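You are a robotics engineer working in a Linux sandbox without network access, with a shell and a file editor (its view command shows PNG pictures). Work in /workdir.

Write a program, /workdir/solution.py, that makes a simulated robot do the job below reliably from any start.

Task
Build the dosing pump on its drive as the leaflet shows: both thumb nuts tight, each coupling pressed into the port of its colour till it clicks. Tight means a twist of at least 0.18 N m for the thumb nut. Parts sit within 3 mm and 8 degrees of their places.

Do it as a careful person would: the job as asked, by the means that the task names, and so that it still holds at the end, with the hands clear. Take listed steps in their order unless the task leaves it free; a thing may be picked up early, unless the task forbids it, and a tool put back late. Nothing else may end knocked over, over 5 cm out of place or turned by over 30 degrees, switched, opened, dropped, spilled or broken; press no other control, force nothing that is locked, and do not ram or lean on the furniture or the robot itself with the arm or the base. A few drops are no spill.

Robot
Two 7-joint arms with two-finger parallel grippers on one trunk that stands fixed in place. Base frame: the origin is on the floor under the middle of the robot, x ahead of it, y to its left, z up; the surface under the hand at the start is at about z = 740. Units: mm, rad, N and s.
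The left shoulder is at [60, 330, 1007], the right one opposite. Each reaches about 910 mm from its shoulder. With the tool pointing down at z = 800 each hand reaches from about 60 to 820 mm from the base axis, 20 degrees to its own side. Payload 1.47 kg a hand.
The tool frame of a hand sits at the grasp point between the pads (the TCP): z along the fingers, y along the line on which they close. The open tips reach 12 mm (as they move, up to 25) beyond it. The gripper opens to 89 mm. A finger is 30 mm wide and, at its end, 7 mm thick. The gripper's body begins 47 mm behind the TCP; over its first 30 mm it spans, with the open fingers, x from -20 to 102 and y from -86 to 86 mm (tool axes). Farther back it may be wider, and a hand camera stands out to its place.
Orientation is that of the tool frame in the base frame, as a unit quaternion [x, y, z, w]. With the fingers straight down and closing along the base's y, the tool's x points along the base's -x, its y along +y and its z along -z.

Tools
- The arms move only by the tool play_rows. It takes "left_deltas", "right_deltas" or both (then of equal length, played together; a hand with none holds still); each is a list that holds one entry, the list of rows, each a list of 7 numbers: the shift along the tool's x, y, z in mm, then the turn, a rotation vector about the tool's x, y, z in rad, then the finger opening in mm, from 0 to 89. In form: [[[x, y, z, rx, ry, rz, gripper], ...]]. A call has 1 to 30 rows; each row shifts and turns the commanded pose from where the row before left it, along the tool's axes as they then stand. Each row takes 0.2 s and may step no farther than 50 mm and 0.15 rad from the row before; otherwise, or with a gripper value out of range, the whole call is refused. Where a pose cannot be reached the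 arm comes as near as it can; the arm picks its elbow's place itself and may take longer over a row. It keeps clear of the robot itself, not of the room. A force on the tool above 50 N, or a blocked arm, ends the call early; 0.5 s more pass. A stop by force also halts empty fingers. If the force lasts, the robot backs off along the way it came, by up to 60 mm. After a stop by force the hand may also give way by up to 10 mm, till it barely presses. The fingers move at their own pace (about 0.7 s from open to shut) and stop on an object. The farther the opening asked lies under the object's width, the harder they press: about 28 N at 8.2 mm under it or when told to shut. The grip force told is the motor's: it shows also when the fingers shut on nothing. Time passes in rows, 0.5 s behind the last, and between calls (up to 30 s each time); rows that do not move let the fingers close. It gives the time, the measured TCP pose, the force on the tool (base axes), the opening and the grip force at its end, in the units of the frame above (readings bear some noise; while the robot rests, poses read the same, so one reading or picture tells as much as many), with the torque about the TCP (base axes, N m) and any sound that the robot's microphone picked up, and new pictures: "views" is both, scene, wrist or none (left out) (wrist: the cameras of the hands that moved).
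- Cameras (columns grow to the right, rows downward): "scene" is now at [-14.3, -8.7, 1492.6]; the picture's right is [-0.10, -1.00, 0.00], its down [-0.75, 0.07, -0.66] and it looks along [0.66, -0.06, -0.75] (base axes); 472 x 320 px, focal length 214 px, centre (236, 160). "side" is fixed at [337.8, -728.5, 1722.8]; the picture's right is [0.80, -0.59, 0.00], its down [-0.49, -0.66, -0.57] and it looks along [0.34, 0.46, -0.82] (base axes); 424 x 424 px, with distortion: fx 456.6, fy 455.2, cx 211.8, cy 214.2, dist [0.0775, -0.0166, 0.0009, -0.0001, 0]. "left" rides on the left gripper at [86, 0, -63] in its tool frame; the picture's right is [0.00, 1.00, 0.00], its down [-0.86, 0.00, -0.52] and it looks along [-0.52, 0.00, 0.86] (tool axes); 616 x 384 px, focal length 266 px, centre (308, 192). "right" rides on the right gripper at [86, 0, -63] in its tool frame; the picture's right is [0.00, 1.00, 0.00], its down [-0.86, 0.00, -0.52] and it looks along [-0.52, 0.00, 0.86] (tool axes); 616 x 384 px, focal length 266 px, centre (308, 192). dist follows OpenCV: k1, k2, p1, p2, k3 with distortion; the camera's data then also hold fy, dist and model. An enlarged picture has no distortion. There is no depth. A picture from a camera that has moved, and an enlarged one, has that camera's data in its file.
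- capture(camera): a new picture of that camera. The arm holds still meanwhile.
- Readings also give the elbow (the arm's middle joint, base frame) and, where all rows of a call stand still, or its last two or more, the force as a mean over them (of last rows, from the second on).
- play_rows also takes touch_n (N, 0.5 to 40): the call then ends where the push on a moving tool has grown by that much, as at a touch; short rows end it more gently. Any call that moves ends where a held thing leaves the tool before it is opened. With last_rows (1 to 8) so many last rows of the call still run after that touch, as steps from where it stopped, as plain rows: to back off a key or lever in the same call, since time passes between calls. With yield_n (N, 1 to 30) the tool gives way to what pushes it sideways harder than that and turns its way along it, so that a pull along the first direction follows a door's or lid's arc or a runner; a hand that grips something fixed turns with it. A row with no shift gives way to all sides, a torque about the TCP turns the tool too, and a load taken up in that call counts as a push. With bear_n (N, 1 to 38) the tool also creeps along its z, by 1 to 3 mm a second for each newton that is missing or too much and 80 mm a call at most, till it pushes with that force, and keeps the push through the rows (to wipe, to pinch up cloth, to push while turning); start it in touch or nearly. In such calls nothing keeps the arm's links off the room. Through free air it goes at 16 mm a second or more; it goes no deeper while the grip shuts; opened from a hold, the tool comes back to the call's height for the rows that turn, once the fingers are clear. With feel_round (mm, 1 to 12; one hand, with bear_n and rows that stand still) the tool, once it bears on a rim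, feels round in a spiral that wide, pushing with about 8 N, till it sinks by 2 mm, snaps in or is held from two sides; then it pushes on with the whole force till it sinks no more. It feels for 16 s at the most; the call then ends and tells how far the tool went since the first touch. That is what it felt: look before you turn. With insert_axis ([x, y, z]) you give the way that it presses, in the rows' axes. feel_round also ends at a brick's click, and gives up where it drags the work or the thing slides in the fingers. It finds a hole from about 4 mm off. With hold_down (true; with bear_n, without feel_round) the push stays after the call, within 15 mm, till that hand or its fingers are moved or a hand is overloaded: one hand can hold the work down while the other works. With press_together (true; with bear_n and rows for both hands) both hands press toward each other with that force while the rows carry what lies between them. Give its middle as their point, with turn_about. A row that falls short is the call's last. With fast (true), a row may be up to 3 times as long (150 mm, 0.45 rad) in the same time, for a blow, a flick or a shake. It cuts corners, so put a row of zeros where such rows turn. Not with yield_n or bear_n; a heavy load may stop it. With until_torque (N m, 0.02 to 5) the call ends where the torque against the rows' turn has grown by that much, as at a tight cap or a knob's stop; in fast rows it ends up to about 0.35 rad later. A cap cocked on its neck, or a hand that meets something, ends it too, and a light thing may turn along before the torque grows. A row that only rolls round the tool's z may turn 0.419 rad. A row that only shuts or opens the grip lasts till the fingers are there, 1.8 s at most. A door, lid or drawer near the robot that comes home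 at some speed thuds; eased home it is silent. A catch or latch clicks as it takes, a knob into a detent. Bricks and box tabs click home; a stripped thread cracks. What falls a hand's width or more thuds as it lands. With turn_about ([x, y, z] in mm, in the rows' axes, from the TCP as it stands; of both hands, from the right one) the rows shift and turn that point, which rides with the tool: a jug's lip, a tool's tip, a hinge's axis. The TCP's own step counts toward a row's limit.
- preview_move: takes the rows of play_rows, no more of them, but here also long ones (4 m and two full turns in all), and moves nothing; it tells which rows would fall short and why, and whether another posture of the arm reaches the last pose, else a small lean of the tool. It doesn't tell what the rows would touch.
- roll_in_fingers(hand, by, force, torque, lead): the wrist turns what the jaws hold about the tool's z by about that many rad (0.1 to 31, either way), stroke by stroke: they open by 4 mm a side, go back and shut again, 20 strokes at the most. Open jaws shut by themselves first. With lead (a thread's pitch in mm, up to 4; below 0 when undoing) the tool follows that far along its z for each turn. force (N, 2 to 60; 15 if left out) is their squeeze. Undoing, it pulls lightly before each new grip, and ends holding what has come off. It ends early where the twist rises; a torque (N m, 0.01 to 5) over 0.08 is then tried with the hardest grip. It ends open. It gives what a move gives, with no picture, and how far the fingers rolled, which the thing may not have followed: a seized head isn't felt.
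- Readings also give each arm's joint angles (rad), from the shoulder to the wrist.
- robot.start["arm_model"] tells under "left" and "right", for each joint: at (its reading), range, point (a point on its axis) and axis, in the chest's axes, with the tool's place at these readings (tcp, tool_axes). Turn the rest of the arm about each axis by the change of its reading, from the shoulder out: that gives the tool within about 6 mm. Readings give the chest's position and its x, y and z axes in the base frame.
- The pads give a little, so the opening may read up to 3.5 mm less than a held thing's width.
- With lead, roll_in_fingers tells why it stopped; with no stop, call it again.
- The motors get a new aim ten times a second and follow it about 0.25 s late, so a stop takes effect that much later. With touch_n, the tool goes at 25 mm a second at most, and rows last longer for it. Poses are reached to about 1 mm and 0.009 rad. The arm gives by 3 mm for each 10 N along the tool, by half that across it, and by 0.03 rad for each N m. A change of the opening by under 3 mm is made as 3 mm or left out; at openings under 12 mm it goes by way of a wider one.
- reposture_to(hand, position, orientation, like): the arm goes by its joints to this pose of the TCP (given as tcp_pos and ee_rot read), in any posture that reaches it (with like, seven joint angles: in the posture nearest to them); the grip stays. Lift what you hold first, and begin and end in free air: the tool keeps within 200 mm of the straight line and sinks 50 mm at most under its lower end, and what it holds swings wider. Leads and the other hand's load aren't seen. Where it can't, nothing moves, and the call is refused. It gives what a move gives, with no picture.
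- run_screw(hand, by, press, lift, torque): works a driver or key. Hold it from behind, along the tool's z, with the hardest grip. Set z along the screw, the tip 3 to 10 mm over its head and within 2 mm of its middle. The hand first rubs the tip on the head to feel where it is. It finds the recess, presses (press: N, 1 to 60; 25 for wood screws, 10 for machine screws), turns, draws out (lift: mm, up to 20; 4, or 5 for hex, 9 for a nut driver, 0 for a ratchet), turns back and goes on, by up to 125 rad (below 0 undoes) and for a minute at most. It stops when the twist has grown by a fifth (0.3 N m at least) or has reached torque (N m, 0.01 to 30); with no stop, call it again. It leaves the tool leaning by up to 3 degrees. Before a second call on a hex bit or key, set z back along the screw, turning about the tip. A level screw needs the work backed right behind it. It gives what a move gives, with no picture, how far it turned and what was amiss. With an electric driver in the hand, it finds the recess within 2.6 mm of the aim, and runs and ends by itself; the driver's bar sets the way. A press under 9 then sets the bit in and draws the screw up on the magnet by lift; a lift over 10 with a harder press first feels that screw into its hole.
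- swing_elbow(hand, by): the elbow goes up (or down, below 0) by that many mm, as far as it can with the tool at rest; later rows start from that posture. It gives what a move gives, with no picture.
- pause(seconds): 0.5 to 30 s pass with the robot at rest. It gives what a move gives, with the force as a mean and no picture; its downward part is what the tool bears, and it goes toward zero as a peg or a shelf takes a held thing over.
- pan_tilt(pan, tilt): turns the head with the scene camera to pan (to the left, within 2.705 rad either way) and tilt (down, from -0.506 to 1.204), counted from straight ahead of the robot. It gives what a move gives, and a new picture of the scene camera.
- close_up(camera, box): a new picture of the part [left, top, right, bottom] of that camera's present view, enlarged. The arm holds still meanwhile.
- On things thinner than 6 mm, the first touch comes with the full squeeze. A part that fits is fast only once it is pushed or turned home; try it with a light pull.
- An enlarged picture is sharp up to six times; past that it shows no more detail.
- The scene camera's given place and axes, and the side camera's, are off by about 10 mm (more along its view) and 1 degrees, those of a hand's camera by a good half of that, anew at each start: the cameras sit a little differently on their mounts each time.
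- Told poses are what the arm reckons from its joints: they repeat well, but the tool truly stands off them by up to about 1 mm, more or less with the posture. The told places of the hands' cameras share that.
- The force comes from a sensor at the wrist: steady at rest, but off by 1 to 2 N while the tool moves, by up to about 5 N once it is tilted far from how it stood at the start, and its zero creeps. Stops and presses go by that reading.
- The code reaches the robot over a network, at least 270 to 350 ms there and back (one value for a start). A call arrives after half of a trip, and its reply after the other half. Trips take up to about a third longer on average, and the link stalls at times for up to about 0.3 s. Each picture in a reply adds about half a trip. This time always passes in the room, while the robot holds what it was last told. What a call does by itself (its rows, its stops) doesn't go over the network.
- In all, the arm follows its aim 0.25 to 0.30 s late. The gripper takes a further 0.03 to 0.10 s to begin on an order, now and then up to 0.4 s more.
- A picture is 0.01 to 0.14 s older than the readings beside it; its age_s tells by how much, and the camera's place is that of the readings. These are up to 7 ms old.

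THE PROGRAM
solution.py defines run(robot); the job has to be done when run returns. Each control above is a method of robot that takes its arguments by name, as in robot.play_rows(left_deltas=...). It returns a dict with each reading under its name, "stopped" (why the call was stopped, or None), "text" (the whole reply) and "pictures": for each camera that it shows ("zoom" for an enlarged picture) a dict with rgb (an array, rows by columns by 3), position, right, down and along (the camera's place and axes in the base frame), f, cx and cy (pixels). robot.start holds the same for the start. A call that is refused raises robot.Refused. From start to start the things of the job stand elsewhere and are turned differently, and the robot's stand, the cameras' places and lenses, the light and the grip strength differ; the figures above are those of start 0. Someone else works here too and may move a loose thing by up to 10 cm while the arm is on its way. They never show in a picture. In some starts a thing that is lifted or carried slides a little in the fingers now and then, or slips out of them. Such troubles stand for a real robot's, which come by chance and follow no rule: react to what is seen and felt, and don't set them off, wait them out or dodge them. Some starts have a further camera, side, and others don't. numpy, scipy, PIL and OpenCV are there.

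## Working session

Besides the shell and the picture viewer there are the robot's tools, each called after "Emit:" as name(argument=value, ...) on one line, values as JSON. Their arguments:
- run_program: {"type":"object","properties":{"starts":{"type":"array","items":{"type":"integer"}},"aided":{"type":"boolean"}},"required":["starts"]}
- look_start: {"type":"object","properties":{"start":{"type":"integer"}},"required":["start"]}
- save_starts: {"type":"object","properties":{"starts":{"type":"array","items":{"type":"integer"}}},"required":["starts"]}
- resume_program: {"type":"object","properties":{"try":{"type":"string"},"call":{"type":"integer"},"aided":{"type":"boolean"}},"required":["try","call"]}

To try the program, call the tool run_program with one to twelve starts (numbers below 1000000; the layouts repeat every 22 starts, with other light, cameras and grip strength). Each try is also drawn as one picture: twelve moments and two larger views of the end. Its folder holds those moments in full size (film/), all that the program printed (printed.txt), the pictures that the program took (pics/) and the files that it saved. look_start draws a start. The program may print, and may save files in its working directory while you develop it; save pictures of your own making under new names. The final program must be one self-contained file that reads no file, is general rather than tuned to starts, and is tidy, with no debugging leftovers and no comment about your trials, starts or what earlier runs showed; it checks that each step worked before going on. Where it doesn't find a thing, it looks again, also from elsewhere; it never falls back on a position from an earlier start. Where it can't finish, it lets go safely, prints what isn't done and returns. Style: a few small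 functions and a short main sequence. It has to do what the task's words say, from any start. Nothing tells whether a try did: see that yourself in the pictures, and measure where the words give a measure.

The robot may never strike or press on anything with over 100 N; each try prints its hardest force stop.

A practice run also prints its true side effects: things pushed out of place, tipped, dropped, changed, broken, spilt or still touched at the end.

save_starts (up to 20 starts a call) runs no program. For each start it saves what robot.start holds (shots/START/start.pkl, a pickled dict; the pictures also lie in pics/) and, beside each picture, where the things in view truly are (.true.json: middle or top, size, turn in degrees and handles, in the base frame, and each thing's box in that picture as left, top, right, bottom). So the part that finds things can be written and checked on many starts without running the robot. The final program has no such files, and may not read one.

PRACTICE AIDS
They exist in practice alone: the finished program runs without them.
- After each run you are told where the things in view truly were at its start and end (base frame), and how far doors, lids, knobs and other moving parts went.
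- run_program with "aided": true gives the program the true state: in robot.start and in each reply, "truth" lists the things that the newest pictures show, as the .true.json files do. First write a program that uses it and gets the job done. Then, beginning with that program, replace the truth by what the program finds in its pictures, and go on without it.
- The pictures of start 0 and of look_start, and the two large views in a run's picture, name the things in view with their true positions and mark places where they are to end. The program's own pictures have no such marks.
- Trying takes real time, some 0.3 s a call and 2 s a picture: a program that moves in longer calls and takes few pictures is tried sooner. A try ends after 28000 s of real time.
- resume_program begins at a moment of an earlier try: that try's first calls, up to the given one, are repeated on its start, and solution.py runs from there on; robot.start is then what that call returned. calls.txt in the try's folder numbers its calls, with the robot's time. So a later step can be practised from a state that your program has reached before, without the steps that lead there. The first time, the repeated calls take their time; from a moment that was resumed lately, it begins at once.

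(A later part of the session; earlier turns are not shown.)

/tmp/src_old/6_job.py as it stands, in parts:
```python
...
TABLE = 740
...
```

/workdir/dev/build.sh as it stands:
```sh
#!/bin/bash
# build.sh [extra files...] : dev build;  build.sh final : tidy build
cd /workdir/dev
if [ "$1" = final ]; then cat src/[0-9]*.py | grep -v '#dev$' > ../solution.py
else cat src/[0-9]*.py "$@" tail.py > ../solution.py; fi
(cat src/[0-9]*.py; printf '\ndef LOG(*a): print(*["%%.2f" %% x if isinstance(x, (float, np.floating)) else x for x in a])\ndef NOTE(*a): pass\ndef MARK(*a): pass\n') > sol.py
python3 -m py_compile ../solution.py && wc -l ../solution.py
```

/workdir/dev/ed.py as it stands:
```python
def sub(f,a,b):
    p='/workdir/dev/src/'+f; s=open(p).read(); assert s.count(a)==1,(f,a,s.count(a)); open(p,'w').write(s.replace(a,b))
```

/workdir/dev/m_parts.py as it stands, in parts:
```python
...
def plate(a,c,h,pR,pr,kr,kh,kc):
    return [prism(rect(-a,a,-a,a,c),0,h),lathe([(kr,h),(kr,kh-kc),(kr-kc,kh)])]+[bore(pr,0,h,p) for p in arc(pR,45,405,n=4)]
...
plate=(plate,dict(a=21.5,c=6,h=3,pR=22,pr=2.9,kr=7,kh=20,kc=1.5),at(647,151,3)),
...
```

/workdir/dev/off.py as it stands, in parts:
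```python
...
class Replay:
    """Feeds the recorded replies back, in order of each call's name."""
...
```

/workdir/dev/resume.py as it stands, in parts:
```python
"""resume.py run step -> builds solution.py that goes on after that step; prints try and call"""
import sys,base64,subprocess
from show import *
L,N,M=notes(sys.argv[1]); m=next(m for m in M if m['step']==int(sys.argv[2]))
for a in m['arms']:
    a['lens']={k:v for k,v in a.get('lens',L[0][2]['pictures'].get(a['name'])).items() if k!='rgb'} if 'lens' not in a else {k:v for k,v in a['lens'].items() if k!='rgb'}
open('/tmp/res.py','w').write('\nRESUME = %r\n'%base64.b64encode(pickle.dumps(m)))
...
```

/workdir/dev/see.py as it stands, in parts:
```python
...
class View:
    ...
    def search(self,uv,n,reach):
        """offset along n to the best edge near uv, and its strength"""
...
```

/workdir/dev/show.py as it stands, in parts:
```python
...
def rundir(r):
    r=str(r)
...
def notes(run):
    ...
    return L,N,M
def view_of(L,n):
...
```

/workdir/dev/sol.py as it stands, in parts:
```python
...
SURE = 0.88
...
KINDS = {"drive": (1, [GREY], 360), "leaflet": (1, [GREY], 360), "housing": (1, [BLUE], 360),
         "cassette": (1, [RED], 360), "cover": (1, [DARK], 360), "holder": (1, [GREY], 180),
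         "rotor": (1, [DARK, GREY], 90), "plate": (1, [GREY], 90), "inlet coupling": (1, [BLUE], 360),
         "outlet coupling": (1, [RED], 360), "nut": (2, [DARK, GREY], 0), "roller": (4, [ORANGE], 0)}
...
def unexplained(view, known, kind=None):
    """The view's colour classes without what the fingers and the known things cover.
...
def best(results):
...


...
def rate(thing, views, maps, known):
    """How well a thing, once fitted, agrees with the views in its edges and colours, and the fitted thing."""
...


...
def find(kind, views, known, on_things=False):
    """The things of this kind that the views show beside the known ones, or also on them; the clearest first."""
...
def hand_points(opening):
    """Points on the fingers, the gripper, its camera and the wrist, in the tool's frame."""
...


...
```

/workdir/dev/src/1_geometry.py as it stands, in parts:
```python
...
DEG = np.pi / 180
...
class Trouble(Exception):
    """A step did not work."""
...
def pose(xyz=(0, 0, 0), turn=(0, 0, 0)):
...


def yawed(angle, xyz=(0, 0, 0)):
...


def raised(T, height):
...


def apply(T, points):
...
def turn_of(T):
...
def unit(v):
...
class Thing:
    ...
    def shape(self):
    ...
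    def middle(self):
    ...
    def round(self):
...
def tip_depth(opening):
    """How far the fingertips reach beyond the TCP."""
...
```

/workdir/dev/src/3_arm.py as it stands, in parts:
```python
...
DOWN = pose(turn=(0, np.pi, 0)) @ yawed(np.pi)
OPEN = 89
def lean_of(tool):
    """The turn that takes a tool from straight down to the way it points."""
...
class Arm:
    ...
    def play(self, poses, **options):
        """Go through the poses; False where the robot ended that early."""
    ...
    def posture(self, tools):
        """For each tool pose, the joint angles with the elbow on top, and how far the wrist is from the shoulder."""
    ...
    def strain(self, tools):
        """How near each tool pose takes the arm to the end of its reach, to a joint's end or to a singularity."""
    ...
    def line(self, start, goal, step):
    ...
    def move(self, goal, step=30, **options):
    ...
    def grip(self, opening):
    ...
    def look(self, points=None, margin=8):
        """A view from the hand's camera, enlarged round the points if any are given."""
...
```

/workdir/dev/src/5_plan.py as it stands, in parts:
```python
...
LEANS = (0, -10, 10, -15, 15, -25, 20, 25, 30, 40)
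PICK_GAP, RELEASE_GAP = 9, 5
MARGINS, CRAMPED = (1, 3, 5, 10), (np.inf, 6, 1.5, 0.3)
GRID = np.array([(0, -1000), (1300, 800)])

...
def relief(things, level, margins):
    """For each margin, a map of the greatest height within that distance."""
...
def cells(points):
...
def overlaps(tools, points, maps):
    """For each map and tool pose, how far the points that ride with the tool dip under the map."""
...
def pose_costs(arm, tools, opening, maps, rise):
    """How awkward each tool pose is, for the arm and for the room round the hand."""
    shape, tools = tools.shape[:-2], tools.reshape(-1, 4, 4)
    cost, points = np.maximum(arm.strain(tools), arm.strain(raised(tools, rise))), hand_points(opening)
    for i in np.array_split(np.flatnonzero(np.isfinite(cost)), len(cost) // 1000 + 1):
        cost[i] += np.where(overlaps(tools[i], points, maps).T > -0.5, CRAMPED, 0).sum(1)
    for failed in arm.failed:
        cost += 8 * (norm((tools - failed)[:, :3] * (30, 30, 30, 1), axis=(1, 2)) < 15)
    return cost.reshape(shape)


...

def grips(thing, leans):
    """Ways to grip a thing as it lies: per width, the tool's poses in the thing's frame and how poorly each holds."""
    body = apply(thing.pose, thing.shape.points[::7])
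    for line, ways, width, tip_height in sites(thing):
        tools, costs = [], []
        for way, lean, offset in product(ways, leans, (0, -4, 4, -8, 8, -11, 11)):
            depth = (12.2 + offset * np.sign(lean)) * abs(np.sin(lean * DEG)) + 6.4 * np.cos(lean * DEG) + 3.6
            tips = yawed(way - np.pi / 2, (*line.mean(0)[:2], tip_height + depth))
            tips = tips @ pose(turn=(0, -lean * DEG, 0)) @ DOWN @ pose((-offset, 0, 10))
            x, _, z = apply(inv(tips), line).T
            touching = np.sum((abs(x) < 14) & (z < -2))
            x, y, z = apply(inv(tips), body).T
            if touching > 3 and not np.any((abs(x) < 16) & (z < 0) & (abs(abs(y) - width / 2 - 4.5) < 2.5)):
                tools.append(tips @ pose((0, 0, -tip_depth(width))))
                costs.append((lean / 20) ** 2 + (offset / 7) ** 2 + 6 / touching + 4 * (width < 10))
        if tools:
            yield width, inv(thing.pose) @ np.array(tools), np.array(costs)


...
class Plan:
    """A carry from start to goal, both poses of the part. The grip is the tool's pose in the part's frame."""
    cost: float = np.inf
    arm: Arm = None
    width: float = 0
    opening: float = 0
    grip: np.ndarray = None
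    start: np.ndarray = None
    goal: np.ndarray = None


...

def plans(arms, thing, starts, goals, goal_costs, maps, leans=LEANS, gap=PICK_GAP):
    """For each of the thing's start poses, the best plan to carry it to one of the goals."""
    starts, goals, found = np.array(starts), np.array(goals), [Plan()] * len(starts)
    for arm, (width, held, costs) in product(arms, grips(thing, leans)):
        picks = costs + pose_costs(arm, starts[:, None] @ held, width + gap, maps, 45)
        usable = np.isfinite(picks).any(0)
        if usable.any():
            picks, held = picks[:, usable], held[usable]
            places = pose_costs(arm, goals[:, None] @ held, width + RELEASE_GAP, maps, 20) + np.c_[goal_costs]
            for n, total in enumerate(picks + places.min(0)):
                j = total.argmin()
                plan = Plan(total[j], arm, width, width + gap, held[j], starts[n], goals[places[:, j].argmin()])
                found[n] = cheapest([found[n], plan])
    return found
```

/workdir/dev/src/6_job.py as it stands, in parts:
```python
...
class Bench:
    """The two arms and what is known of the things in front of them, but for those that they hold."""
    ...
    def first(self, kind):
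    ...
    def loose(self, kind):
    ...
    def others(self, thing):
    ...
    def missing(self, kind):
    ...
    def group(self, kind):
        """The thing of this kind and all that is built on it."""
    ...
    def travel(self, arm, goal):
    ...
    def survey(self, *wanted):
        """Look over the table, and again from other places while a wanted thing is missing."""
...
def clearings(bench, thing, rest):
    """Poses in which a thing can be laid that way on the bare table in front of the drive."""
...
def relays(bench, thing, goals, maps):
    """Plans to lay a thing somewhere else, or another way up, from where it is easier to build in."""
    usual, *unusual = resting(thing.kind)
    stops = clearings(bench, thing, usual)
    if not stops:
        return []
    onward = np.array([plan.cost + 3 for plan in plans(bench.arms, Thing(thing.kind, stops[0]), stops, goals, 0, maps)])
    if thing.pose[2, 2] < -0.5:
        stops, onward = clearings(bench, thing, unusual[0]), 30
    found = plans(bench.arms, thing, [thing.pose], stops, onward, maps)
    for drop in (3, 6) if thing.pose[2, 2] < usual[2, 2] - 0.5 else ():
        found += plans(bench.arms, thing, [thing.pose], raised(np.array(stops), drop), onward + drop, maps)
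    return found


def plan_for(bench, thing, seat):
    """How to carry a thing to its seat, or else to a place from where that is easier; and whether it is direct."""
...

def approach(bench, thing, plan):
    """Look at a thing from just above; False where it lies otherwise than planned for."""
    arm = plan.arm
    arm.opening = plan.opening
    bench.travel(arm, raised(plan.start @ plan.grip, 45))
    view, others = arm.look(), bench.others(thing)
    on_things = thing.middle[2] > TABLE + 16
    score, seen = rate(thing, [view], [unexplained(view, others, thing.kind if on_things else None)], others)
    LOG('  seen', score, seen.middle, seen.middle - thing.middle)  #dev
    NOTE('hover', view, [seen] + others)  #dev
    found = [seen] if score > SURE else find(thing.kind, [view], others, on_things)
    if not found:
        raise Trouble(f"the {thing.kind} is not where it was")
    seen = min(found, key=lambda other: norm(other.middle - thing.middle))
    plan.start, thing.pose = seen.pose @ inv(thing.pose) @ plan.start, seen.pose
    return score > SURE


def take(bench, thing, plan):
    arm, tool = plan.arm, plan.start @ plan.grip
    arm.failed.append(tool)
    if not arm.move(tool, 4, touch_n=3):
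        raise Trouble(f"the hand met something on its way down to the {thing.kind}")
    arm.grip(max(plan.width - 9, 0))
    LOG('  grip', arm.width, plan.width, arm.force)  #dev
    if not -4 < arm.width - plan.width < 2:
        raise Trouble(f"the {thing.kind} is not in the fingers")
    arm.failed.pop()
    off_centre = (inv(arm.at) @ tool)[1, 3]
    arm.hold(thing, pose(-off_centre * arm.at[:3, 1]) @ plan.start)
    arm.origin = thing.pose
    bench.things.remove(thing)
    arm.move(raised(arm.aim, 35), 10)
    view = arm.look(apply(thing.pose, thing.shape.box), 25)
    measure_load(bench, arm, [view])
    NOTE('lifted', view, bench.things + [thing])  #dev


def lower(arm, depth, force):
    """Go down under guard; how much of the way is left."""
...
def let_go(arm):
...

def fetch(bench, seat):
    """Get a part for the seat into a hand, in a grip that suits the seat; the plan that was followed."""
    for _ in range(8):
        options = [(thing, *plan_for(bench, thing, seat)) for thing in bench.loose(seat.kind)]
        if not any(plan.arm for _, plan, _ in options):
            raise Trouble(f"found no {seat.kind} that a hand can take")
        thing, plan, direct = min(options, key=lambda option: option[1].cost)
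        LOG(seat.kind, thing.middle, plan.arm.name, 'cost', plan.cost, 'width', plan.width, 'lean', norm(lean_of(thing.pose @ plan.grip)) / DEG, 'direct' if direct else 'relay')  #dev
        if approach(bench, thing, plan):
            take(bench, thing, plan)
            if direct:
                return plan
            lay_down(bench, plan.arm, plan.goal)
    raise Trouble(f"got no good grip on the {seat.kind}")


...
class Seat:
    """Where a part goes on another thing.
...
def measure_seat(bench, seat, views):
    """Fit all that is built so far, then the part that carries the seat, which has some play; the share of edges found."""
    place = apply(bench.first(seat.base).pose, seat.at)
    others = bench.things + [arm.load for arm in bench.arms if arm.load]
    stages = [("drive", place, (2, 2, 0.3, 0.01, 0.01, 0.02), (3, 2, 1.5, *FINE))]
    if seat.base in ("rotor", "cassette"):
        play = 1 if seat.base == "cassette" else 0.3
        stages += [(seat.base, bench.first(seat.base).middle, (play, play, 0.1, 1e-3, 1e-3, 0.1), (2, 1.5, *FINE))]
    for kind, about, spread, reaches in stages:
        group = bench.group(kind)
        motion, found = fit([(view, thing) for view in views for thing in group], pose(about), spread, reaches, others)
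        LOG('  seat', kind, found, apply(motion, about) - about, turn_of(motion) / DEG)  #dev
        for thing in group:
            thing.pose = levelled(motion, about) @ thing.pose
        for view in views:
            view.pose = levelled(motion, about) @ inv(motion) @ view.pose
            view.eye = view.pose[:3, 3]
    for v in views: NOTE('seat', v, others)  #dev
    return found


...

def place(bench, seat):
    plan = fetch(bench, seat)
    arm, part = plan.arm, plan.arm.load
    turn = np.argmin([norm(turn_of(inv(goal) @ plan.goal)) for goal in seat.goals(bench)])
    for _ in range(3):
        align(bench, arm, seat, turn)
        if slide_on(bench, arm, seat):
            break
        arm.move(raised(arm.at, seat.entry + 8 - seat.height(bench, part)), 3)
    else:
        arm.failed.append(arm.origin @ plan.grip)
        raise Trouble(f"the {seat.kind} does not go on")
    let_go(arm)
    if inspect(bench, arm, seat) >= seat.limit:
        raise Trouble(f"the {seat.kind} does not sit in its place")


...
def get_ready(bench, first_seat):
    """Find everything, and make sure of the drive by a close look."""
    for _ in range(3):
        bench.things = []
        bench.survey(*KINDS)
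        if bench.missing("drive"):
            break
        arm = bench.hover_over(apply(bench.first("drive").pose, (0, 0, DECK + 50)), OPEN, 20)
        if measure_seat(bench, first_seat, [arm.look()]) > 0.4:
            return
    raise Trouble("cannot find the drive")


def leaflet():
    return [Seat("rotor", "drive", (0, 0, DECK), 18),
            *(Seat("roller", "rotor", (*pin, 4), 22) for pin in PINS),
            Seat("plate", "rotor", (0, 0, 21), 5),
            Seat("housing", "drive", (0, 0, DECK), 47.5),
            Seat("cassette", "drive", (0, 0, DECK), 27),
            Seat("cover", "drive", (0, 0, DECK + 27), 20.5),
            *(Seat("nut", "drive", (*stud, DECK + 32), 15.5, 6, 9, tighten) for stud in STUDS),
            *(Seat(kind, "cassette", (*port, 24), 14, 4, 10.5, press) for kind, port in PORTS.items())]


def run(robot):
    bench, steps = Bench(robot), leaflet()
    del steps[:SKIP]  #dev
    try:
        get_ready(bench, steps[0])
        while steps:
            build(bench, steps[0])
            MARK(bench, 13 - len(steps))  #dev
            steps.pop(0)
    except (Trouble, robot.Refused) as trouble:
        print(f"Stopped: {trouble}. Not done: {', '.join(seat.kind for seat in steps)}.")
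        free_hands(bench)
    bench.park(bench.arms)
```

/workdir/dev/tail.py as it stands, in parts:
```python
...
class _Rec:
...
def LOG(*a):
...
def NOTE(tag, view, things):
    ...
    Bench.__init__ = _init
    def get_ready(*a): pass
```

View /tmp/s.png

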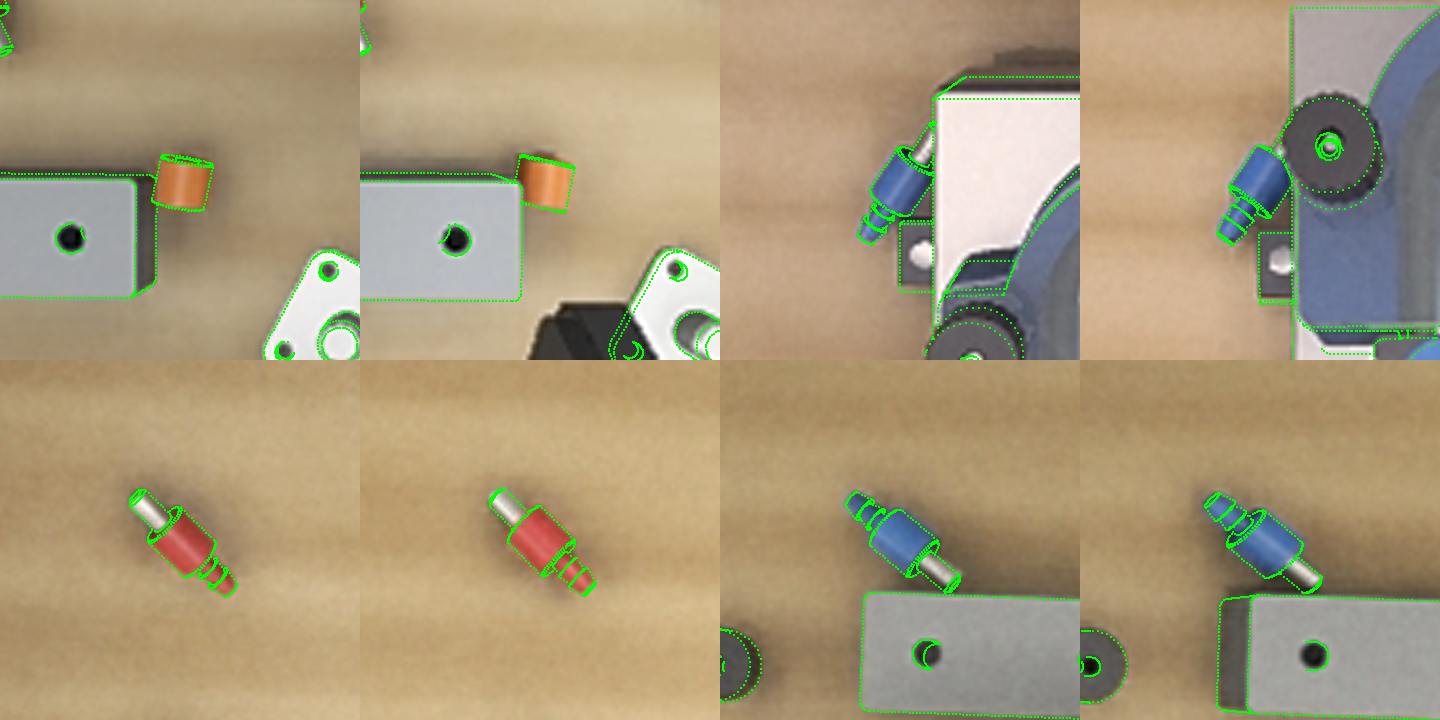

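```bash
cd /workdir/dev; python3 - <<'E'
from ed import sub
sub('5_plan.py', '''        cost[i] += np.where(overlaps(tools[i], points, maps).T > -0.5, CRAMPED, 0).sum(1)
''', '''        cost[i] += np.where(overlaps(tools[i], points, maps).T > -0.5, CRAMPED, 0).sum(1)
        cost[i] += 4 * (overlaps(tools[i], LINE_OF_SIGHT, maps[:1])[0] > 0)
''')
sub('5_plan.py', '''GRID = np''', '''LINE_OF_SIGHT = np.linspace((16, 0, -10), (86, 0, -108), 12)
GRID = np''')
sub('5_plan.py', '''def grips(thing, leans):''', '''def fingertips(point, way, lean, offset, height):
    """The pose of the tips of fingers that close that way over a point, leaning and set off along the pads."""
    depth = (12.2 + offset * np.sign(lean)) * abs(np.sin(lean * DEG)) + 6.4 * np.cos(lean * DEG) + 3.6
    pivot = yawed(way - np.pi / 2, (*point[:2], height + depth))
    return pivot @ pose(turn=(0, -lean * DEG, 0)) @ DOWN @ pose((-offset, 0, 10))


def grips(thing):''')
sub('5_plan.py', '''in product(ways, leans, (0, -4, 4, -8, 8, -11, 11)):
            depth = (12.2 + offset * np.sign(lean)) * abs(np.sin(lean * DEG)) + 6.4 * np.cos(lean * DEG) + 3.6
            tips = yawed(way - np.pi / 2, (*line.mean(0)[:2], tip_height + depth))
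            tips = tips @ pose(turn=(0, -lean * DEG, 0)) @ DOWN @ pose((-offset, 0, 10))
''', '''in product(ways, LEANS, (0, -4, 4, -8, 8, -11, 11)):
            tips = fingertips(line.mean(0), way, lean, offset, tip_height)
''')
sub('5_plan.py', "goal_costs, maps, leans=LEANS, gap=PICK_GAP):", "goal_costs, maps):")
sub('5_plan.py', "grips(thing, leans)):", "grips(thing)):")
sub('5_plan.py', "held, width + gap, maps, 45)", "held, width + PICK_GAP, maps, 45)")
sub('5_plan.py', "arm, width, width + gap, held[j]", "arm, width, held[j]")
sub('5_plan.py', "    opening: float = 0\n", "")
sub('6_job.py', "arm.opening = plan.opening", "arm.opening = plan.width + PICK_GAP")
open('src/5_plan.py','a').write('''

def nudges(arms, thing, others):
    """Ways to push a thing into the open with the back of the shut fingers: merit, arm, tool pose and shift."""
    *maps, crowded = relief(others, TABLE, [*MARGINS, 30])
    body = apply(thing.pose, thing.shape.points[::7])
    core, bottom = 0.8 * body + 0.2 * thing.middle, body[:, 2].min()
    for angle, far in product(np.arange(0, 360, 15) * DEG, (25, 50, 80)):
        way = yawed(angle)[:3, 0]
        path, end = np.array([pose(way * s) for s in np.linspace(0, far, 9)]), core + way * far
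        if overlaps(path[1:], core, maps[:1]).max() > 0 or maps[0][cells(end)].min() < bottom - 3:
            continue
        behind = thing.middle + way * (((body - thing.middle) @ way).min() - 18)
        tools = np.array([fingertips(behind, angle + flip, lean, offset, bottom + height) @ pose((0, 0, -tip_depth(0)))
                          for flip, lean, offset, height in product((0, np.pi), (0, -20, 20), (0, -8, 8), (3, 6))])
        for arm in arms:
            costs = pose_costs(arm, path[::4, None] @ tools, 0, maps, 45).max(0) + np.linspace(0, 2, len(tools)) % 1
            total = costs.min() + 20 * np.mean(crowded[cells(end)] > end[:, 2]) + far / 40
            yield -total, arm, tools[costs.argmin()], way * (far + 8)
''')
sub('6_job.py', "stops, onward = clearings(bench, thing, unusual[0]), 30", "stops, onward = clearings(bench, thing, unusual[0]), 0")
sub('6_job.py', '''    if not found:
        raise Trouble(f"the {thing.kind} is not where it was")''', '''    if not found:
        arm.failed.append(plan.start @ plan.grip)
        raise Trouble(f"the {thing.kind} is not where it was")''')
sub('6_job.py', '''    if not arm.move(tool, 4, touch_n=3):
        raise''', '''    arm.move(tool, 4, touch_n=3)
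    if norm(arm.at[:3, 3] - tool[:3, 3]) > 3:
        raise''')
s=open('src/6_job.py').read()
a=s.index('def fetch'); b=s.index('        LOG(seat.kind, thing.middle')
s=s[:a]+'''def nudge(bench, thing):
    """Push a thing that lies too close to others for the fingers into the open."""
    merit, arm, tool, shift = best([(-np.inf,) * 4, *nudges(bench.arms, thing, bench.others(thing))])
    LOG('nudge', thing.kind, thing.middle, merit, shift)  #dev
    if merit == -np.inf:
        raise Trouble(f"no hand gets at the {thing.kind}")
    arm.grip(0)
    bench.travel(arm, raised(tool, 45))
    NOTE('nudge', arm.look(), bench.things)  #dev
    if lower(arm, 45, 3) > 3:
        arm.failed.append(tool)
        raise Trouble(f"the hand met something on its way down beside the {thing.kind}")
    if not arm.move(pose(shift) @ tool, 3, touch_n=5):
        arm.failed.append(tool)
    thing.pose = pose((arm.at - tool)[:3, 3] - 8 * unit(shift)) @ thing.pose
    arm.move(pose(-5 * unit(shift)) @ arm.at, 3)
    arm.move(raised(arm.aim, 70), 10)
    arm.grip(OPEN)
    view = arm.look()
    thing.pose = find_near(thing, view, bench.others(thing)).pose
    NOTE('nudge', view, bench.things)  #dev


def fetch(bench, seat):
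    """Get a part for the seat into a hand, in a grip that suits the seat; the plan that was followed."""
    for attempt in range(8):
        if not bench.loose(seat.kind):
            raise Trouble(f"cannot find the {seat.kind}")
        options = [(thing, *plan_for(bench, thing, seat)) for thing in bench.loose(seat.kind)]
        thing, plan, direct = min(options, key=lambda option: option[1].cost)
        if not plan.arm or plan.cost > 25 and not attempt:
            nudge(bench, thing)
            continue
'''+s[b:]
a=s.index('def approach'); b=s.index('def take(')
s=s[:a]+'''def find_near(thing, view, others):
    """The thing as a view shows it, at or near where it is expected."""
    on_things = thing.middle[2] > TABLE + 16
    score, seen = rate(thing, [view], [unexplained(view, others, thing.kind if on_things else None)], others)
    LOG('  seen', score, seen.middle, seen.middle - thing.middle)  #dev
    NOTE('hover', view, [seen] + others)  #dev
    found = [seen] if score > SURE else find(thing.kind, [view], others, on_things)
    if not found:
        raise Trouble(f"the {thing.kind} is not where it was")
    return min(found, key=lambda other: norm(other.middle - thing.middle))


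def approach(bench, thing, plan):
    """Look at a thing from just above; False where it lies otherwise than planned for."""
    arm, tool = plan.arm, plan.start @ plan.grip
    arm.opening = plan.width + PICK_GAP
    arm.failed.append(tool)
    bench.travel(arm, raised(tool, 45))
    seen = find_near(thing, arm.look(), bench.others(thing))
    arm.failed.pop()
    change = inv(thing.pose) @ seen.pose
    plan.start = thing.pose = seen.pose
    return norm(change[:3, 3]) < 8 and norm(turn_of(change)) < 15 * DEG


'''+s[b:]
a=s.index('def get_ready'); b=s.index('def leaflet')
s=s[:a]+s[b:]
s=s.replace('''        get_ready(bench, steps[0])
''','''        bench.survey(*KINDS)
        if bench.missing("drive"):
            raise Trouble("cannot find the drive")
''').replace("which has some play; the share of edges found.", "which has some play.").replace("NOTE('seat', v, others)  #dev\n    return found\n", "NOTE('seat', v, others)  #dev\n")
s=s.replace('Seat("roller", "rotor", (*pin, 4), 22)','Seat("roller", "rotor", (*pin, 4), 22, limit=6)')
open('src/6_job.py','w').write(s)
E
python3 - <<'E'
s=open('/workdir/dev/tail.py').read()
s=s.replace("    def get_ready(*a): pass","    _survey = Bench.survey\n    def _once(s, *w):\n        Bench.survey = _survey\n    Bench.survey = _once")
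open('/workdir/dev/tail.py','w').write(s)
E
./build.sh; cat > /tmp/t.py <<'E'
import sys,time; sys.path.insert(0,'/workdir/dev')
from show import *
for r,kind,k in (('29_20','roller',4),('29_3','inlet coupling',11),('18_21','inlet coupling',11)):
    L,N,M=notes(r); S=[n for n in N if n['tag']=='survey']; n=S[-1] if r!='18_21' else [n for n in N if n['tag']=='after'][10]
    R=Replay(rundir(r)); b=Bench(R); b.things=view_of(L,n)[1]; t=b.loose(kind)[0]
    t0=time.time(); p,d=plan_for(b,t,leaflet()[k]); print(r,t.middle,p.cost,p.width,d,time.time()-t0); t0=time.time()
    for m,a,T,s in sorted(nudges(b.arms,t,b.others(t)),key=lambda x:-x[0])[:4]: print('  ',round(m,1),a.name,T[:3,3],lean_of(T)/DEG,s)
    print(time.time()-t0)
E
OMP_NUM_THREADS=1 python3 /tmp/t.py; grep "seat rotor" ../runs/029_start3/dev.txt | cut -c1-90
```

```text
1425 ../solution.py
29_20 [738.72 108.73 749.45] inf 0 True 9.230170249938965
   -5.6 left [711.39  98.81 774.11] [-19.32  -5.18  -0.  ] [85.   22.78  0.  ]
   -9.9 left [767.28 113.79 771.11] [-19.32  -5.18  -0.  ] [-85.   -22.78   0.  ]
   -10.1 left [711.39  98.81 771.11] [-19.32  -5.18  -0.  ] [56.02 15.01  0.  ]
   -10.6 left [711.14 106.23 771.11] [-20.  -0.  -0.] [58.  0.  0.]
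0.7070283889770508
29_3 [686.3   88.52 747.53] inf 0 True 2.729633331298828
   -3.4 left [647.19 101.05 769.79] [-20.   0.   0.] [88.  0.  0.]
   -14.1 left [649.82 111.26 769.79] [-19.32   5.18   0.  ] [ 85.   -22.78   0.  ]
   -18.1 left [647.19  96.52 769.89] [ 0. -0.  0.] [58.  0.  0.]
   -20.9 left [647.19  96.52 769.89] [ 0. -0.  0.] [33.  0.  0.]
0.7733619213104248
18_21 [831.27  69.66 748.17] inf 0 True 2.760962963104248
   -inf left [795.96  69.66 767.53] [-0. -0. -0.] [33.  0.  0.]
   -inf right [795.96  69.66 767.53] [-0. -0. -0.] [33.  0.  0.]
   -inf left [795.96  69.66 767.53] [-0. -0. -0.] [58.  0.  0.]
   -inf right [795.96  69.66 767.53] [-0. -0. -0.] [58.  0.  0.]
0.5986616611480713
[62]   seat rotor 0.53 [ 0.05 -0.06  0.09] [-0.02  0.    0.14]
[68]   seat rotor 0.57 [-0.05 -0.25  0.05] [-0.03  0.01  0.22]
[77]   seat rotor 0.47 [ 0.02 -0.03  0.06] [ 0.    0.03 -0.12]
[84]   seat rotor 0.56 [0.03 0.08 0.07] [ 0.04 -0.02  1.96]
[93]   seat rotor 0.48 [ 0.16  0.09 -0.09] [0.   0.02 0.51]
[100]   seat rotor 0.50 [ 0.02  0.05 -0.13] [0.01 0.01 1.94]
[109]   seat rotor 0.44 [-0.11  0.11 -0.2 ] [-0.02 -0.02  0.3 ]
[115]   seat rotor 0.41 [-0.27 -0.12 -0.14] [-0.    0.   -0.75]
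[126]   seat rotor 0.50 [-0.1   0.14  0.11] [-0.01 -0.02  0.04]
[132]   seat rotor 0.53 [-0.01  0.03  0.04] [ 0.02 -0.01  0.2 ]
```

```bash
cd /workdir/dev; cat > /tmp/t.py <<'E'
import sys,time; sys.path.insert(0,'/workdir/dev')
from show import *
L,N,M=notes('18_21'); n=[n for n in N if n['tag']=='after'][10]
R=Replay(rundir('18_21')); b=Bench(R); b.things=view_of(L,n)[1]; t=b.loose('inlet coupling')[0]
for u in b.things:
    if norm(u.middle-t.middle)<450 and (not u.on or u.kind=='leaflet'): print(u.kind,u.middle,u.pose[:3,3],u.pose[:3,2],turn_of(u.pose)/DEG)
maps=relief(b.others(t),TABLE,MARGINS)
for w,held,c in grips(t):
    T=t.pose@held; ov=overlaps(T,hand_points(w+9),maps[:1])[0]
    for a in b.arms:
        st=a.posture(T)[1]; s=np.maximum(a.strain(T),a.strain(raised(T,45))); free=ov<-.5
        print(w,a.name,len(T),'free',free.sum(),'reach',np.isfinite(s).sum(),'min stretch free',st[free].min() if free.any() else None,'min ov reach',ov[np.isfinite(s)].min() if np.isfinite(s).any() else None)
E
OMP_NUM_THREADS=1 python3 /tmp/t.py; grep -A6 "inlet" ../runs/018_start21/dev.txt | tail -22 | cut -c1-150
```

```text
leaflet [ 869.4  -272.23  873.86] [ 804.3  -271.58  741.41] [ 0. -0.  1.] [ 0.03  0.04 -0.52]
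holder [790.57  31.27 750.24] [790.58  31.26 739.24] [-0.  0.  1.] [-0.01 -0.05 -2.16]
inlet coupling [831.27  69.66 748.17] [825.13  62.42 748.17] [0.65 0.76 0.  ] [-38.83  83.78  38.83]
outlet coupling [683.84 219.85 747.59] [690.55 226.58 747.59] [-0.71 -0.71  0.  ] [ 100.77   41.85 -100.77]
16.8 left 116 free 2 reach 0 min stretch free 742.3947439130292 min ov reach None
16.8 right 116 free 2 reach 0 min stretch free 803.3050921807685 min ov reach None
16.8 left 74 free 6 reach 0 min stretch free 719.2444508950489 min ov reach None
16.8 right 74 free 6 reach 0 min stretch free 742.6957221394783 min ov reach None
9 left 12 free 12 reach 0 min stretch free 706.8288309420283 min ov reach None
9 right 12 free 12 reach 0 min stretch free 705.7487886802651 min ov reach None
9 left 7 free 7 reach 0 min stretch free 717.2700091210183 min ov reach None
9 right 7 free 7 reach 0 min stretch free 737.7723120872267 min ov reach None
46.8 left 102 free 0 reach 9 min stretch free None min ov reach 18.19642980293554
46.8 right 102 free 0 reach 0 min stretch free None min ov reach None
[276]   away [-0.6  0.  -1.3] None
[279] swing left [-0.41  0.21 -0.    1.89  0.    1.04 -0.41] [-0.36  0.21 -0.05  1.89  0.01  1.04 -0.42]
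[280] swing left [ 0.23 -0.38  0.    2.48 -0.23  0.52  0.4 ] [ 0.2  -0.38  0.02  2.48 -0.22  0.52  0.4 ]
[282] swing left [ 0.11  0.36  0.    1.64 -0.1   0.6   0.19] [ 0.14  0.36 -0.03  1.63 -0.09  0.6   0.18]
[284] swing left [ 0.52  0.62  0.    1.22 -0.35  0.85  0.7 ] [ 0.53  0.62 -0.01  1.22 -0.35  0.85  0.7 ]
[286] swing left [ 0.76 -0.03  0.    2.09 -0.55  0.75  1.11] [ 0.73 -0.03  0.03  2.08 -0.55  0.75  1.11]
--
[297]   find inlet coupling [(1.21, [831.0, 65.0, 748.0])]
[297]   find outlet coupling [(1.36, [684.0, 220.0, 748.0])]
[297] inlet coupling [830.85  64.53 748.44] left cost 26.20 lean 40.00 relay
[300]   seen 1.11 [831.15  64.55 748.48] [0.3  0.02 0.04]
[302]   grip 17.60 16.80 [0.2 0.4 1.3]
[304]   load 0.09 [ 0.91 -0.4  -0.94] [ 0.91 -0.45  0.  ] [0.06 0.12 0.1  0.07]
[306]   lower 15 left 4.42 [-1.4 -0.2  0. ] True
[308]   away [-0.9 -0.3 -0.7] None
[308] inlet coupling [ 480.   -104.72  748.4 ] right cost 3.69 lean 0.00 direct
[311] swing left [-0.41  0.21 -0.    1.89  0.    1.04 -0.41] [-0.41  0.21 -0.01  1.89  0.    1.04 -0.42]
[313]   seen 1.34 [ 480.9  -101.59  748.36] [ 0.9   3.14 -0.04]
[315]   grip 16.80 16.80 [-0.5 -0.6  1.1]
[317]   load 0.62 [ 0.43  0.26 -0.64] [-0.3  -0.06  0.  ] [0.35 0.62 0.63 0.6 ]
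[320]   load 0.63 [-0.04 -0.3  -0.21] [ 0.12 -0.15 -0.  ] [0.63 0.63 0.63 0.63]
[320]   seat drive 0.48 [ 1.12 -1.71 -0.02] [ 0.16 -0.46  0.59]
```

```bash
cd /workdir/dev; python3 - <<'E'
s=open('src/5_plan.py').read()
s=s[:s.index('def nudges')]+'''def nudges(arms, thing, others):
    """Ways to push a thing into the open with the back of the shut fingers: merit, arm, tool pose and shift."""
    *maps, crowded = relief(others, TABLE, [*MARGINS, 30])
    body = apply(thing.pose, thing.shape.points[::7])
    core, bottom = 0.8 * body + 0.2 * thing.middle, body[:, 2].min()
    for angle, far in product(np.arange(0, 360, 15) * DEG, (25, 50, 80)):
        way = yawed(angle)[:3, 0]
        path, end = np.array([pose(way * s) for s in np.linspace(0, far, 9)]), core + way * far
        if overlaps(path[1:], core, maps[:1]).max() > 0 or maps[0][cells(end)].min() < bottom - 3:
            continue
        behind = thing.middle + way * (((body - thing.middle) @ way).min() - 18)
        choices = product((angle, angle + np.pi), (0, -20, 20, -35, 35), (0, -8, 8, -13, 13), bottom + np.array([3, 6]))
        tips = np.array([fingertips(behind, *choice) for choice in choices])
        x, _, z = np.transpose([apply(inv(T), body) for T in tips], (2, 0, 1))
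        met = np.mean((abs(x) < 15) & (z < 0), axis=1)
        tools = tips @ pose((0, 0, -tip_depth(0)))
        for arm in arms:
            costs = pose_costs(arm, path[::4, None] @ tools, 0, maps, 45).max(0) + 1 / (met + 1e-3) ** 2
            total = costs.min() + 20 * np.mean(crowded[cells(end)] > end[:, 2]) + far / 40
            yield -total, arm, tools[costs.argmin()], way * (far + 8)
'''
open('src/5_plan.py','w').write(s)
E
./build.sh; cat > /tmp/t.py <<'E'
import sys,time; sys.path.insert(0,'/workdir/dev')
from show import *
for r,kind,k in (('29_20','roller',4),('29_3','inlet coupling',11),('18_21','inlet coupling',11)):
    L,N,M=notes(r); S=[n for n in N if n['tag']=='survey']; n=S[-1] if r!='18_21' else [n for n in N if n['tag']=='after'][10]
    R=Replay(rundir(r)); b=Bench(R); b.things=view_of(L,n)[1]; t=b.loose(kind)[0]
    t0=time.time()
    for m,a,T,s in sorted(nudges(b.arms,t,b.others(t)),key=lambda x:-x[0])[:3]: print('  ',round(m,1),a.name,T[:3,3],lean_of(T)/DEG,s)
    print(time.time()-t0)
E
OMP_NUM_THREADS=1 python3 /tmp/t.py; sed -n '/\[77\]/,/\[100\]/p' ../runs/029_start3/dev.txt | cut -c1-130 | grep -v "seat drive"; python3 resume.py 29_3 10
```

```text
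1428 ../solution.py
   -5.6 left [712.61  94.28 771.11] [-19.32  -5.18  -0.  ] [56.02 15.01  0.  ]
   -7.7 left [711.14 101.53 771.11] [-20.  -0.  -0.] [58.  0.  0.]
   -7.8 left [711.39  98.81 774.11] [-19.32  -5.18  -0.  ] [85.   22.78  0.  ]
1.0830614566802979
   -7.2 left [647.19 101.05 769.79] [-20.   0.   0.] [88.  0.  0.]
   -9.5 left [649.94 111.72 766.89] [ 0. -0.  0.] [ 85.   -22.78   0.  ]
   -11.4 left [648.49  91.84 769.89] [0. 0. 0.] [85.   22.78  0.  ]
1.2310450077056885
   -9.7 left [833.51  31.94 770.71] [  0. -35.   0.] [ 0. 88.  0.]
   -11.4 left [833.51  31.94 770.71] [  0. -35.   0.] [ 0. 58.  0.]
   -18.4 left [833.51  31.94 770.71] [  0. -35.   0.] [ 0. 33.  0.]
0.7924008369445801
[77]   load 0.57 [ 0.66  0.06 -0.6 ] [ 0.   -0.25 -0.  ] [0.57 0.56 0.56 0.55 0.56 0.56 0.55]
[77]   seat rotor 0.47 [ 0.02 -0.03  0.06] [ 0.    0.03 -0.12]
[77]   change [-0.59 -0.55  0.1 ] [0.18 0.38 0.14]
[78]   miss [0.26 0.68 0.01] False
[79]   lower 27.49 left 21.59 [0.  0.5 0.1] True
[79]   seated 18.59 [ 0.39  0.81  0.19  1.23 -0.16  1.13  0.07]
[80]   feel -0.89 [0.  0.2 1.7] ['t: 193.8', "left joints allow a turn about the tool's z of: [3.491, -3.316]", 'the left tool wen
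[82]   away [ 0.3 -0.2  0.3] None
[84]   seat rotor 0.56 [0.03 0.08 0.07] [ 0.04 -0.02  1.96]
[84]   inspect edges 0.58 colours 0.97 height 0.09
[84] roller [751.11 124.83 747.02] left cost 2.44 width 18 lean 10.00 direct
[86]   seen 1.69 [750.48 125.16 746.95] [-0.63  0.33 -0.07]
[88]   grip 18.00 18 [0.3 0.1 0.7]
[90]   load 0.62 [0.08 0.38 0.24] [0.19 0.7  0.  ] [0.62 0.6  0.62 0.61 0.56 0.57 0.55]
[93]   load 0.52 [ 0.13  0.3  -0.33] [-0.01  0.25  0.  ] [0.52 0.5  0.52 0.51 0.48 0.5  0.5 ]
[93]   seat rotor 0.48 [ 0.16  0.09 -0.09] [0.   0.02 0.51]
[93]   change [ 0.05 -0.12 -0.28] [-0.05 -0.4  -0.47]
[94]   miss [-0.49 -0.36 -0.21] False
[95]   lower 27.72 left 22.29 [-0.7 -0.3 -0.1] True
[95]   seated 19.11 [ 0.24  0.96  0.48  1.04 -0.24  1.21 -1.42]
[96]   feel -0.10 [-0.3 -0.2  0. ] ['t: 232.9', "left joints allow a turn about the tool's z of: [1.745, -4.887]", 'the left tool 
[98]   away [-0.2  0.4  0.3] None
1430 ../solution.py
029_start3 268
```

```bash
cd /workdir/dev; python3 - <<'E'
from ed import sub
sub('6_job.py', '''def place(bench, seat):''', '''def square_rotor(bench, arm):
    """The rotor has play on its shaft and may have been turned; turn it back by the held plate."""
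    rotor = bench.first("rotor").pose
    turn = turn_of(inv(rotor) @ bench.first("drive").pose)[2]
    LOG('  rotor off', turn / DEG)  #dev
    if abs(turn) > 3 * DEG:
        motion = rotor @ yawed(turn) @ inv(rotor)
        arm.move(motion @ arm.aim, 1, touch_n=5)
        for thing in bench.group("rotor"):
            thing.pose = motion @ thing.pose


def place(bench, seat):''')
sub('6_job.py', '''does not go on")
    let_go(arm)''', '''does not go on")
    if seat.kind == "plate":
        square_rotor(bench, arm)
    let_go(arm)''')
E
python3 resume.py 29_3 10
```

```text
1444 ../solution.py
029_start3 268
```

Emit:
resume_program(try="029_start3", call=268)

```text
start 3: the program ran to its end; ended at 1175 s after 83 calls; force stops 0; side effects: none; picture: runs/030_start3/film.png
truly, at the start (base frame, mm): pump rotor middle [434.0, -37.0, 753.0], turned -92.0 degrees; pump roller middle [512.0, -49.0, 748.0], turned -16.0 degrees; pump roller middle [751.0, 125.0, 748.0], turned 81.0 degrees; pump roller middle [695.0, 372.0, 748.0], turned 152.0 degrees; pump roller middle [783.0, 178.0, 748.0], turned 10.0 degrees; rotor plate middle [576.0, 432.0, 750.0], turned 6.0 degrees; pump housing middle [680.0, -223.0, 753.0], turned 170.0 degrees; tube cassette middle [851.0, -302.0, 752.0], turned 167.0 degrees; pump cover middle [607.0, -435.0, 750.0], turned 36.0 degrees; thumb nut middle [699.0, 307.0, 749.0], turned 111.0 degrees; thumb nut middle [584.0, 180.0, 749.0], turned 13.0 degrees; inlet coupling middle [686.0, 89.0, 748.0], turned 56.0 degrees; outlet coupling middle [818.0, 352.0, 748.0], turned 11.0 degrees
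truly, at the end (base frame, mm): pump rotor middle [660.0, -10.0, 808.0], turned -86.0 degrees; pump roller middle [643.0, 5.0, 807.0], turned 0.0 degrees; pump roller middle [645.0, -27.0, 807.0], turned -21.0 degrees; pump roller middle [675.0, 7.0, 807.0], turned -171.0 degrees; pump roller middle [677.0, -24.0, 807.0], turned -16.0 degrees; rotor plate middle [659.0, -9.0, 826.0], turned -86.0 degrees; pump housing middle [666.0, -9.0, 808.0], turned -90.0 degrees; tube cassette middle [644.0, -10.0, 807.0], turned -90.0 degrees; pump cover middle [665.0, -9.0, 832.0], turned -90.0 degrees; thumb nut middle [660.0, -68.0, 835.0], turned 81.0 degrees; thumb nut middle [660.0, 48.0, 835.0], turned 11.0 degrees; inlet coupling middle [600.0, 20.0, 829.0], turned -24.0 degrees; outlet coupling middle [600.0, -40.0, 828.0], turned 113.0 degrees; coupling holder middle [770.0, 270.0, 751.0], turned -90.0 degrees
calls 84 cpu 20
```

```bash
cd /workdir; grep -v "seat drive\|seat cass\|away\|load" runs/030_start3/dev.txt | cut -c1-135 | head -24; cat > dev/brief.py <<'E'
"""brief.py RUN: troubles, odd stops and weak values of each start of a run"""
import sys,glob,re,pickle
for d in sorted(glob.glob(f'/workdir/runs/{int(sys.argv[1]):03d}_start*')):
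    T=open(d+'/dev.txt').read().split('\n'); out=[]; feels=0
    for l in T:
        if 'TROUBLE' in l or 'nudge' in l or 'refused' in l or 'Error' in l: out.append(l[:90])
        m=re.search(r'\] (\S+( coupling)?) \[.* (left|right) cost (\S+) width (\S+) lean (\S+) (\S+)',l)
        if m:
            kind=m[1]
            if float(m[4])>12: out.append(l[:100])
        m=re.search(r'inspect edges (\S+) colours (\S+) height (\S+)',l)
        if m and float(m[1])*float(m[2])<.22: out.append(l[:70])
        m=re.search(r' load (\S+)',l)
        if m and float(m[1])<.3: out.append(l[:22]+kind)
        m=re.search(r'rotor off (\S+)',l)
        if m and abs(float(m[1]))>2.5: out.append(l)
        m=re.search(r'press (\S+) .*\[.* (\S+)\] .*snap',l)
        if m: out.append(f'snap {m[1]}@{m[2]}')
        if ' feel ' in l: out.append('f:'+kind[:3])
    print(d.split('/')[-1],' | '.join(' '.join(o.split()) for o in out))
E
python3 dev/brief.py 29; dev/build.sh
```

```text
[0] nudge inlet coupling [686.14  88.61 747.54] -7.15 [88.  0.  0.]
[7]   lower 45 left -0.80 [-0.1  0.4 -0.9] False
[12]   seen 0.38 [720.29  85.17 747.56] [-2.32 -3.5   0.02]
[12]   find inlet coupling [(1.43, [714.0, 92.0, 748.0], 0)]
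[12] inlet coupling [714.41  92.08 748.33] left cost 4.72 width 16.80 lean 15.00 direct
[14]   seen 1.30 [714.05  92.54 748.11] [-0.37  0.46 -0.22]
[16]   grip 16.70 16.80 [-0.1  0.5 -0.2]
[22]   change [-0.02 -1.8  -0.43] [-2.53 -0.06 -0.57]
[23]   miss [ 0.13  0.43 -0.58] False
[24]   lower 16.04 left 13.51 [ 1.5 -0.3  1.1] True
[24]   seated 14.05 [ 0.64  0.75  0.35  1.76 -1.65  1.49 -0.69]
[25]   feel 5.06 [0.9 0.4 2.5] ['t: 1010.9', "left joints allow a turn about the tool's z of: [2.269, -3.665]", 'the left tool went sin
[29]   inspect edges 0.50 colours 0.63 height 5.62
[32]   lower 22 left 5.45 [0.3 0.4 0.8] True
[33]   press 3.71 [605.8  23.5 881.1] [ 0.4 -0.2 11.2] ['t: 1034.1', "left joints allow a turn about the tool's z of: [3.491, -3.142]"]
[34]   press 3.21 [605.9  23.5 880.6] [ 0.7  0.3 18.4] ['t: 1037.4', "left joints allow a turn about the tool's z of: [3.491, -3.142]"]
[35]   press -1.29 [605.2  25.1 876.1] [ 0.4  1.2 25.2] ['t: 1040.7', "left joints allow a turn about the tool's z of: [3.491, -3.142]"
[36]   eased [601.8  27.  876.4] [0.4 0.3 0.2]
[40]   inspect edges 0.43 colours 0.94 height 0.47
[40] outlet coupling [817.4  351.71 748.04] left cost 8.50 width 16.80 lean 15.00 relay
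[42]   seen 1.42 [818.16 352.29 747.85] [ 0.76  0.58 -0.19]
[44]   grip 16.70 16.80 [0.2 0.4 0. ]
[49]   lower 15 left 2.37 [0.2 0.7 0.3] True
[51] outlet coupling [480.   -74.65 748.3 ] right cost 3.82 width 16.80 lean 15.00 direct
029_start13 [100] TROUBLE the hand met something on its way down to the roller | [110] inspect edges 0.13 colours 0.18 height 20.37 | [146] TROUBLE the roller does not sit in its place | f:nut | f:nut | f:inl | snap -0.12@1.8 | f:out | snap 0.14@32.7
029_start17 f:rol | [103] TROUBLE the roller does not sit in its place | [114] TROUBLE the roller is not where it was | [122] inspect edges 0.12 colours 0.01 height 6.80 | [145] TROUBLE the roller is not where it was | [153] inspect edges 0.12 colours 0.00 height 6.57 | [175] TROUBLE the roller is not where it was | [183] inspect edges 0.12 colours 0.01 height 6.62 | [205] TROUBLE the roller is not where it was | [213] inspect edges 0.12 colours 0.00 height 6.55 | f:hou | f:nut | f:nut | f:inl | snap -0.81@0.3 | f:out | snap -0.56@0.7
029_start18 [111] TROUBLE the roller is not in the fingers | [119] inspect edges 0.12 colours 0.04 height 21.24 | f:rol | [158] TROUBLE the roller does not sit in its place | f:inl | snap -1.07@26.5 | f:out | snap -1.35@25.2
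029_start19 
029_start20 f:rot | f:rol | [93] TROUBLE the roller slipped out of the fingers | [104] inspect edges 0.08 colours 0.00 height 2.86 | [140] TROUBLE found no roller that a hand can take | [148] inspect edges 0.13 colours 0.00 height 6.38 | [168] TROUBLE found no roller that a hand can take | [172] inspect edges 0.13 colours 0.00 height 7.18 | [192] TROUBLE found no roller that a hand can take | [196] inspect edges 0.12 colours 0.01 height 6.64 | [216] TROUBLE found no roller that a hand can take | [220] inspect edges 0.11 colours 0.00 height 7.29 | [240] TROUBLE found no roller that a hand can take | [244] inspect edges 0.11 colours 0.03 height 9.03 | [264] TROUBLE found no roller that a hand can take | [268] inspect edges 0.13 colours 0.00 height 7.09 | [290] TROUBLE found no roller that a hand can take | [300] inspect edges 0.13 colours 0.00 height 7.11 | [321] TROUBLE found no roller that a hand can take
029_start3 f:rol | f:rol | [137] TROUBLE the housing is not where it was | [145] inspect edges 0.12 colours 0.00 height 15.19 | [268] TROUBLE found no inlet coupling that a hand can take | [276] inspect edges 0.10 colours 0.22 height 12.21 | [298] TROUBLE found no inlet coupling that a hand can take | [302] inspect edges 0.09 colours 0.24 height 11.72 | [320] TROUBLE found no inlet coupling that a hand can take | [324] inspect edges 0.10 colours 0.26 height 11.76 | [342] TROUBLE found no inlet coupling that a hand can take | [346] inspect edges 0.10 colours 0.26 height 11.86 | [364] TROUBLE found no inlet coupling that a hand can take | [368] inspect edges 0.11 colours 0.26 height 11.63 | [386] TROUBLE found no inlet coupling that a hand can take | [390] inspect edges 0.10 colours 0.25 height 11.79 | [408] TROUBLE found no inlet coupling that a hand can take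 | [412] inspect edges 0.10 colours 0.27 height 11.85 | [430] TROUBLE found no inlet coupling that a hand can take
1442 ../solution.py
```

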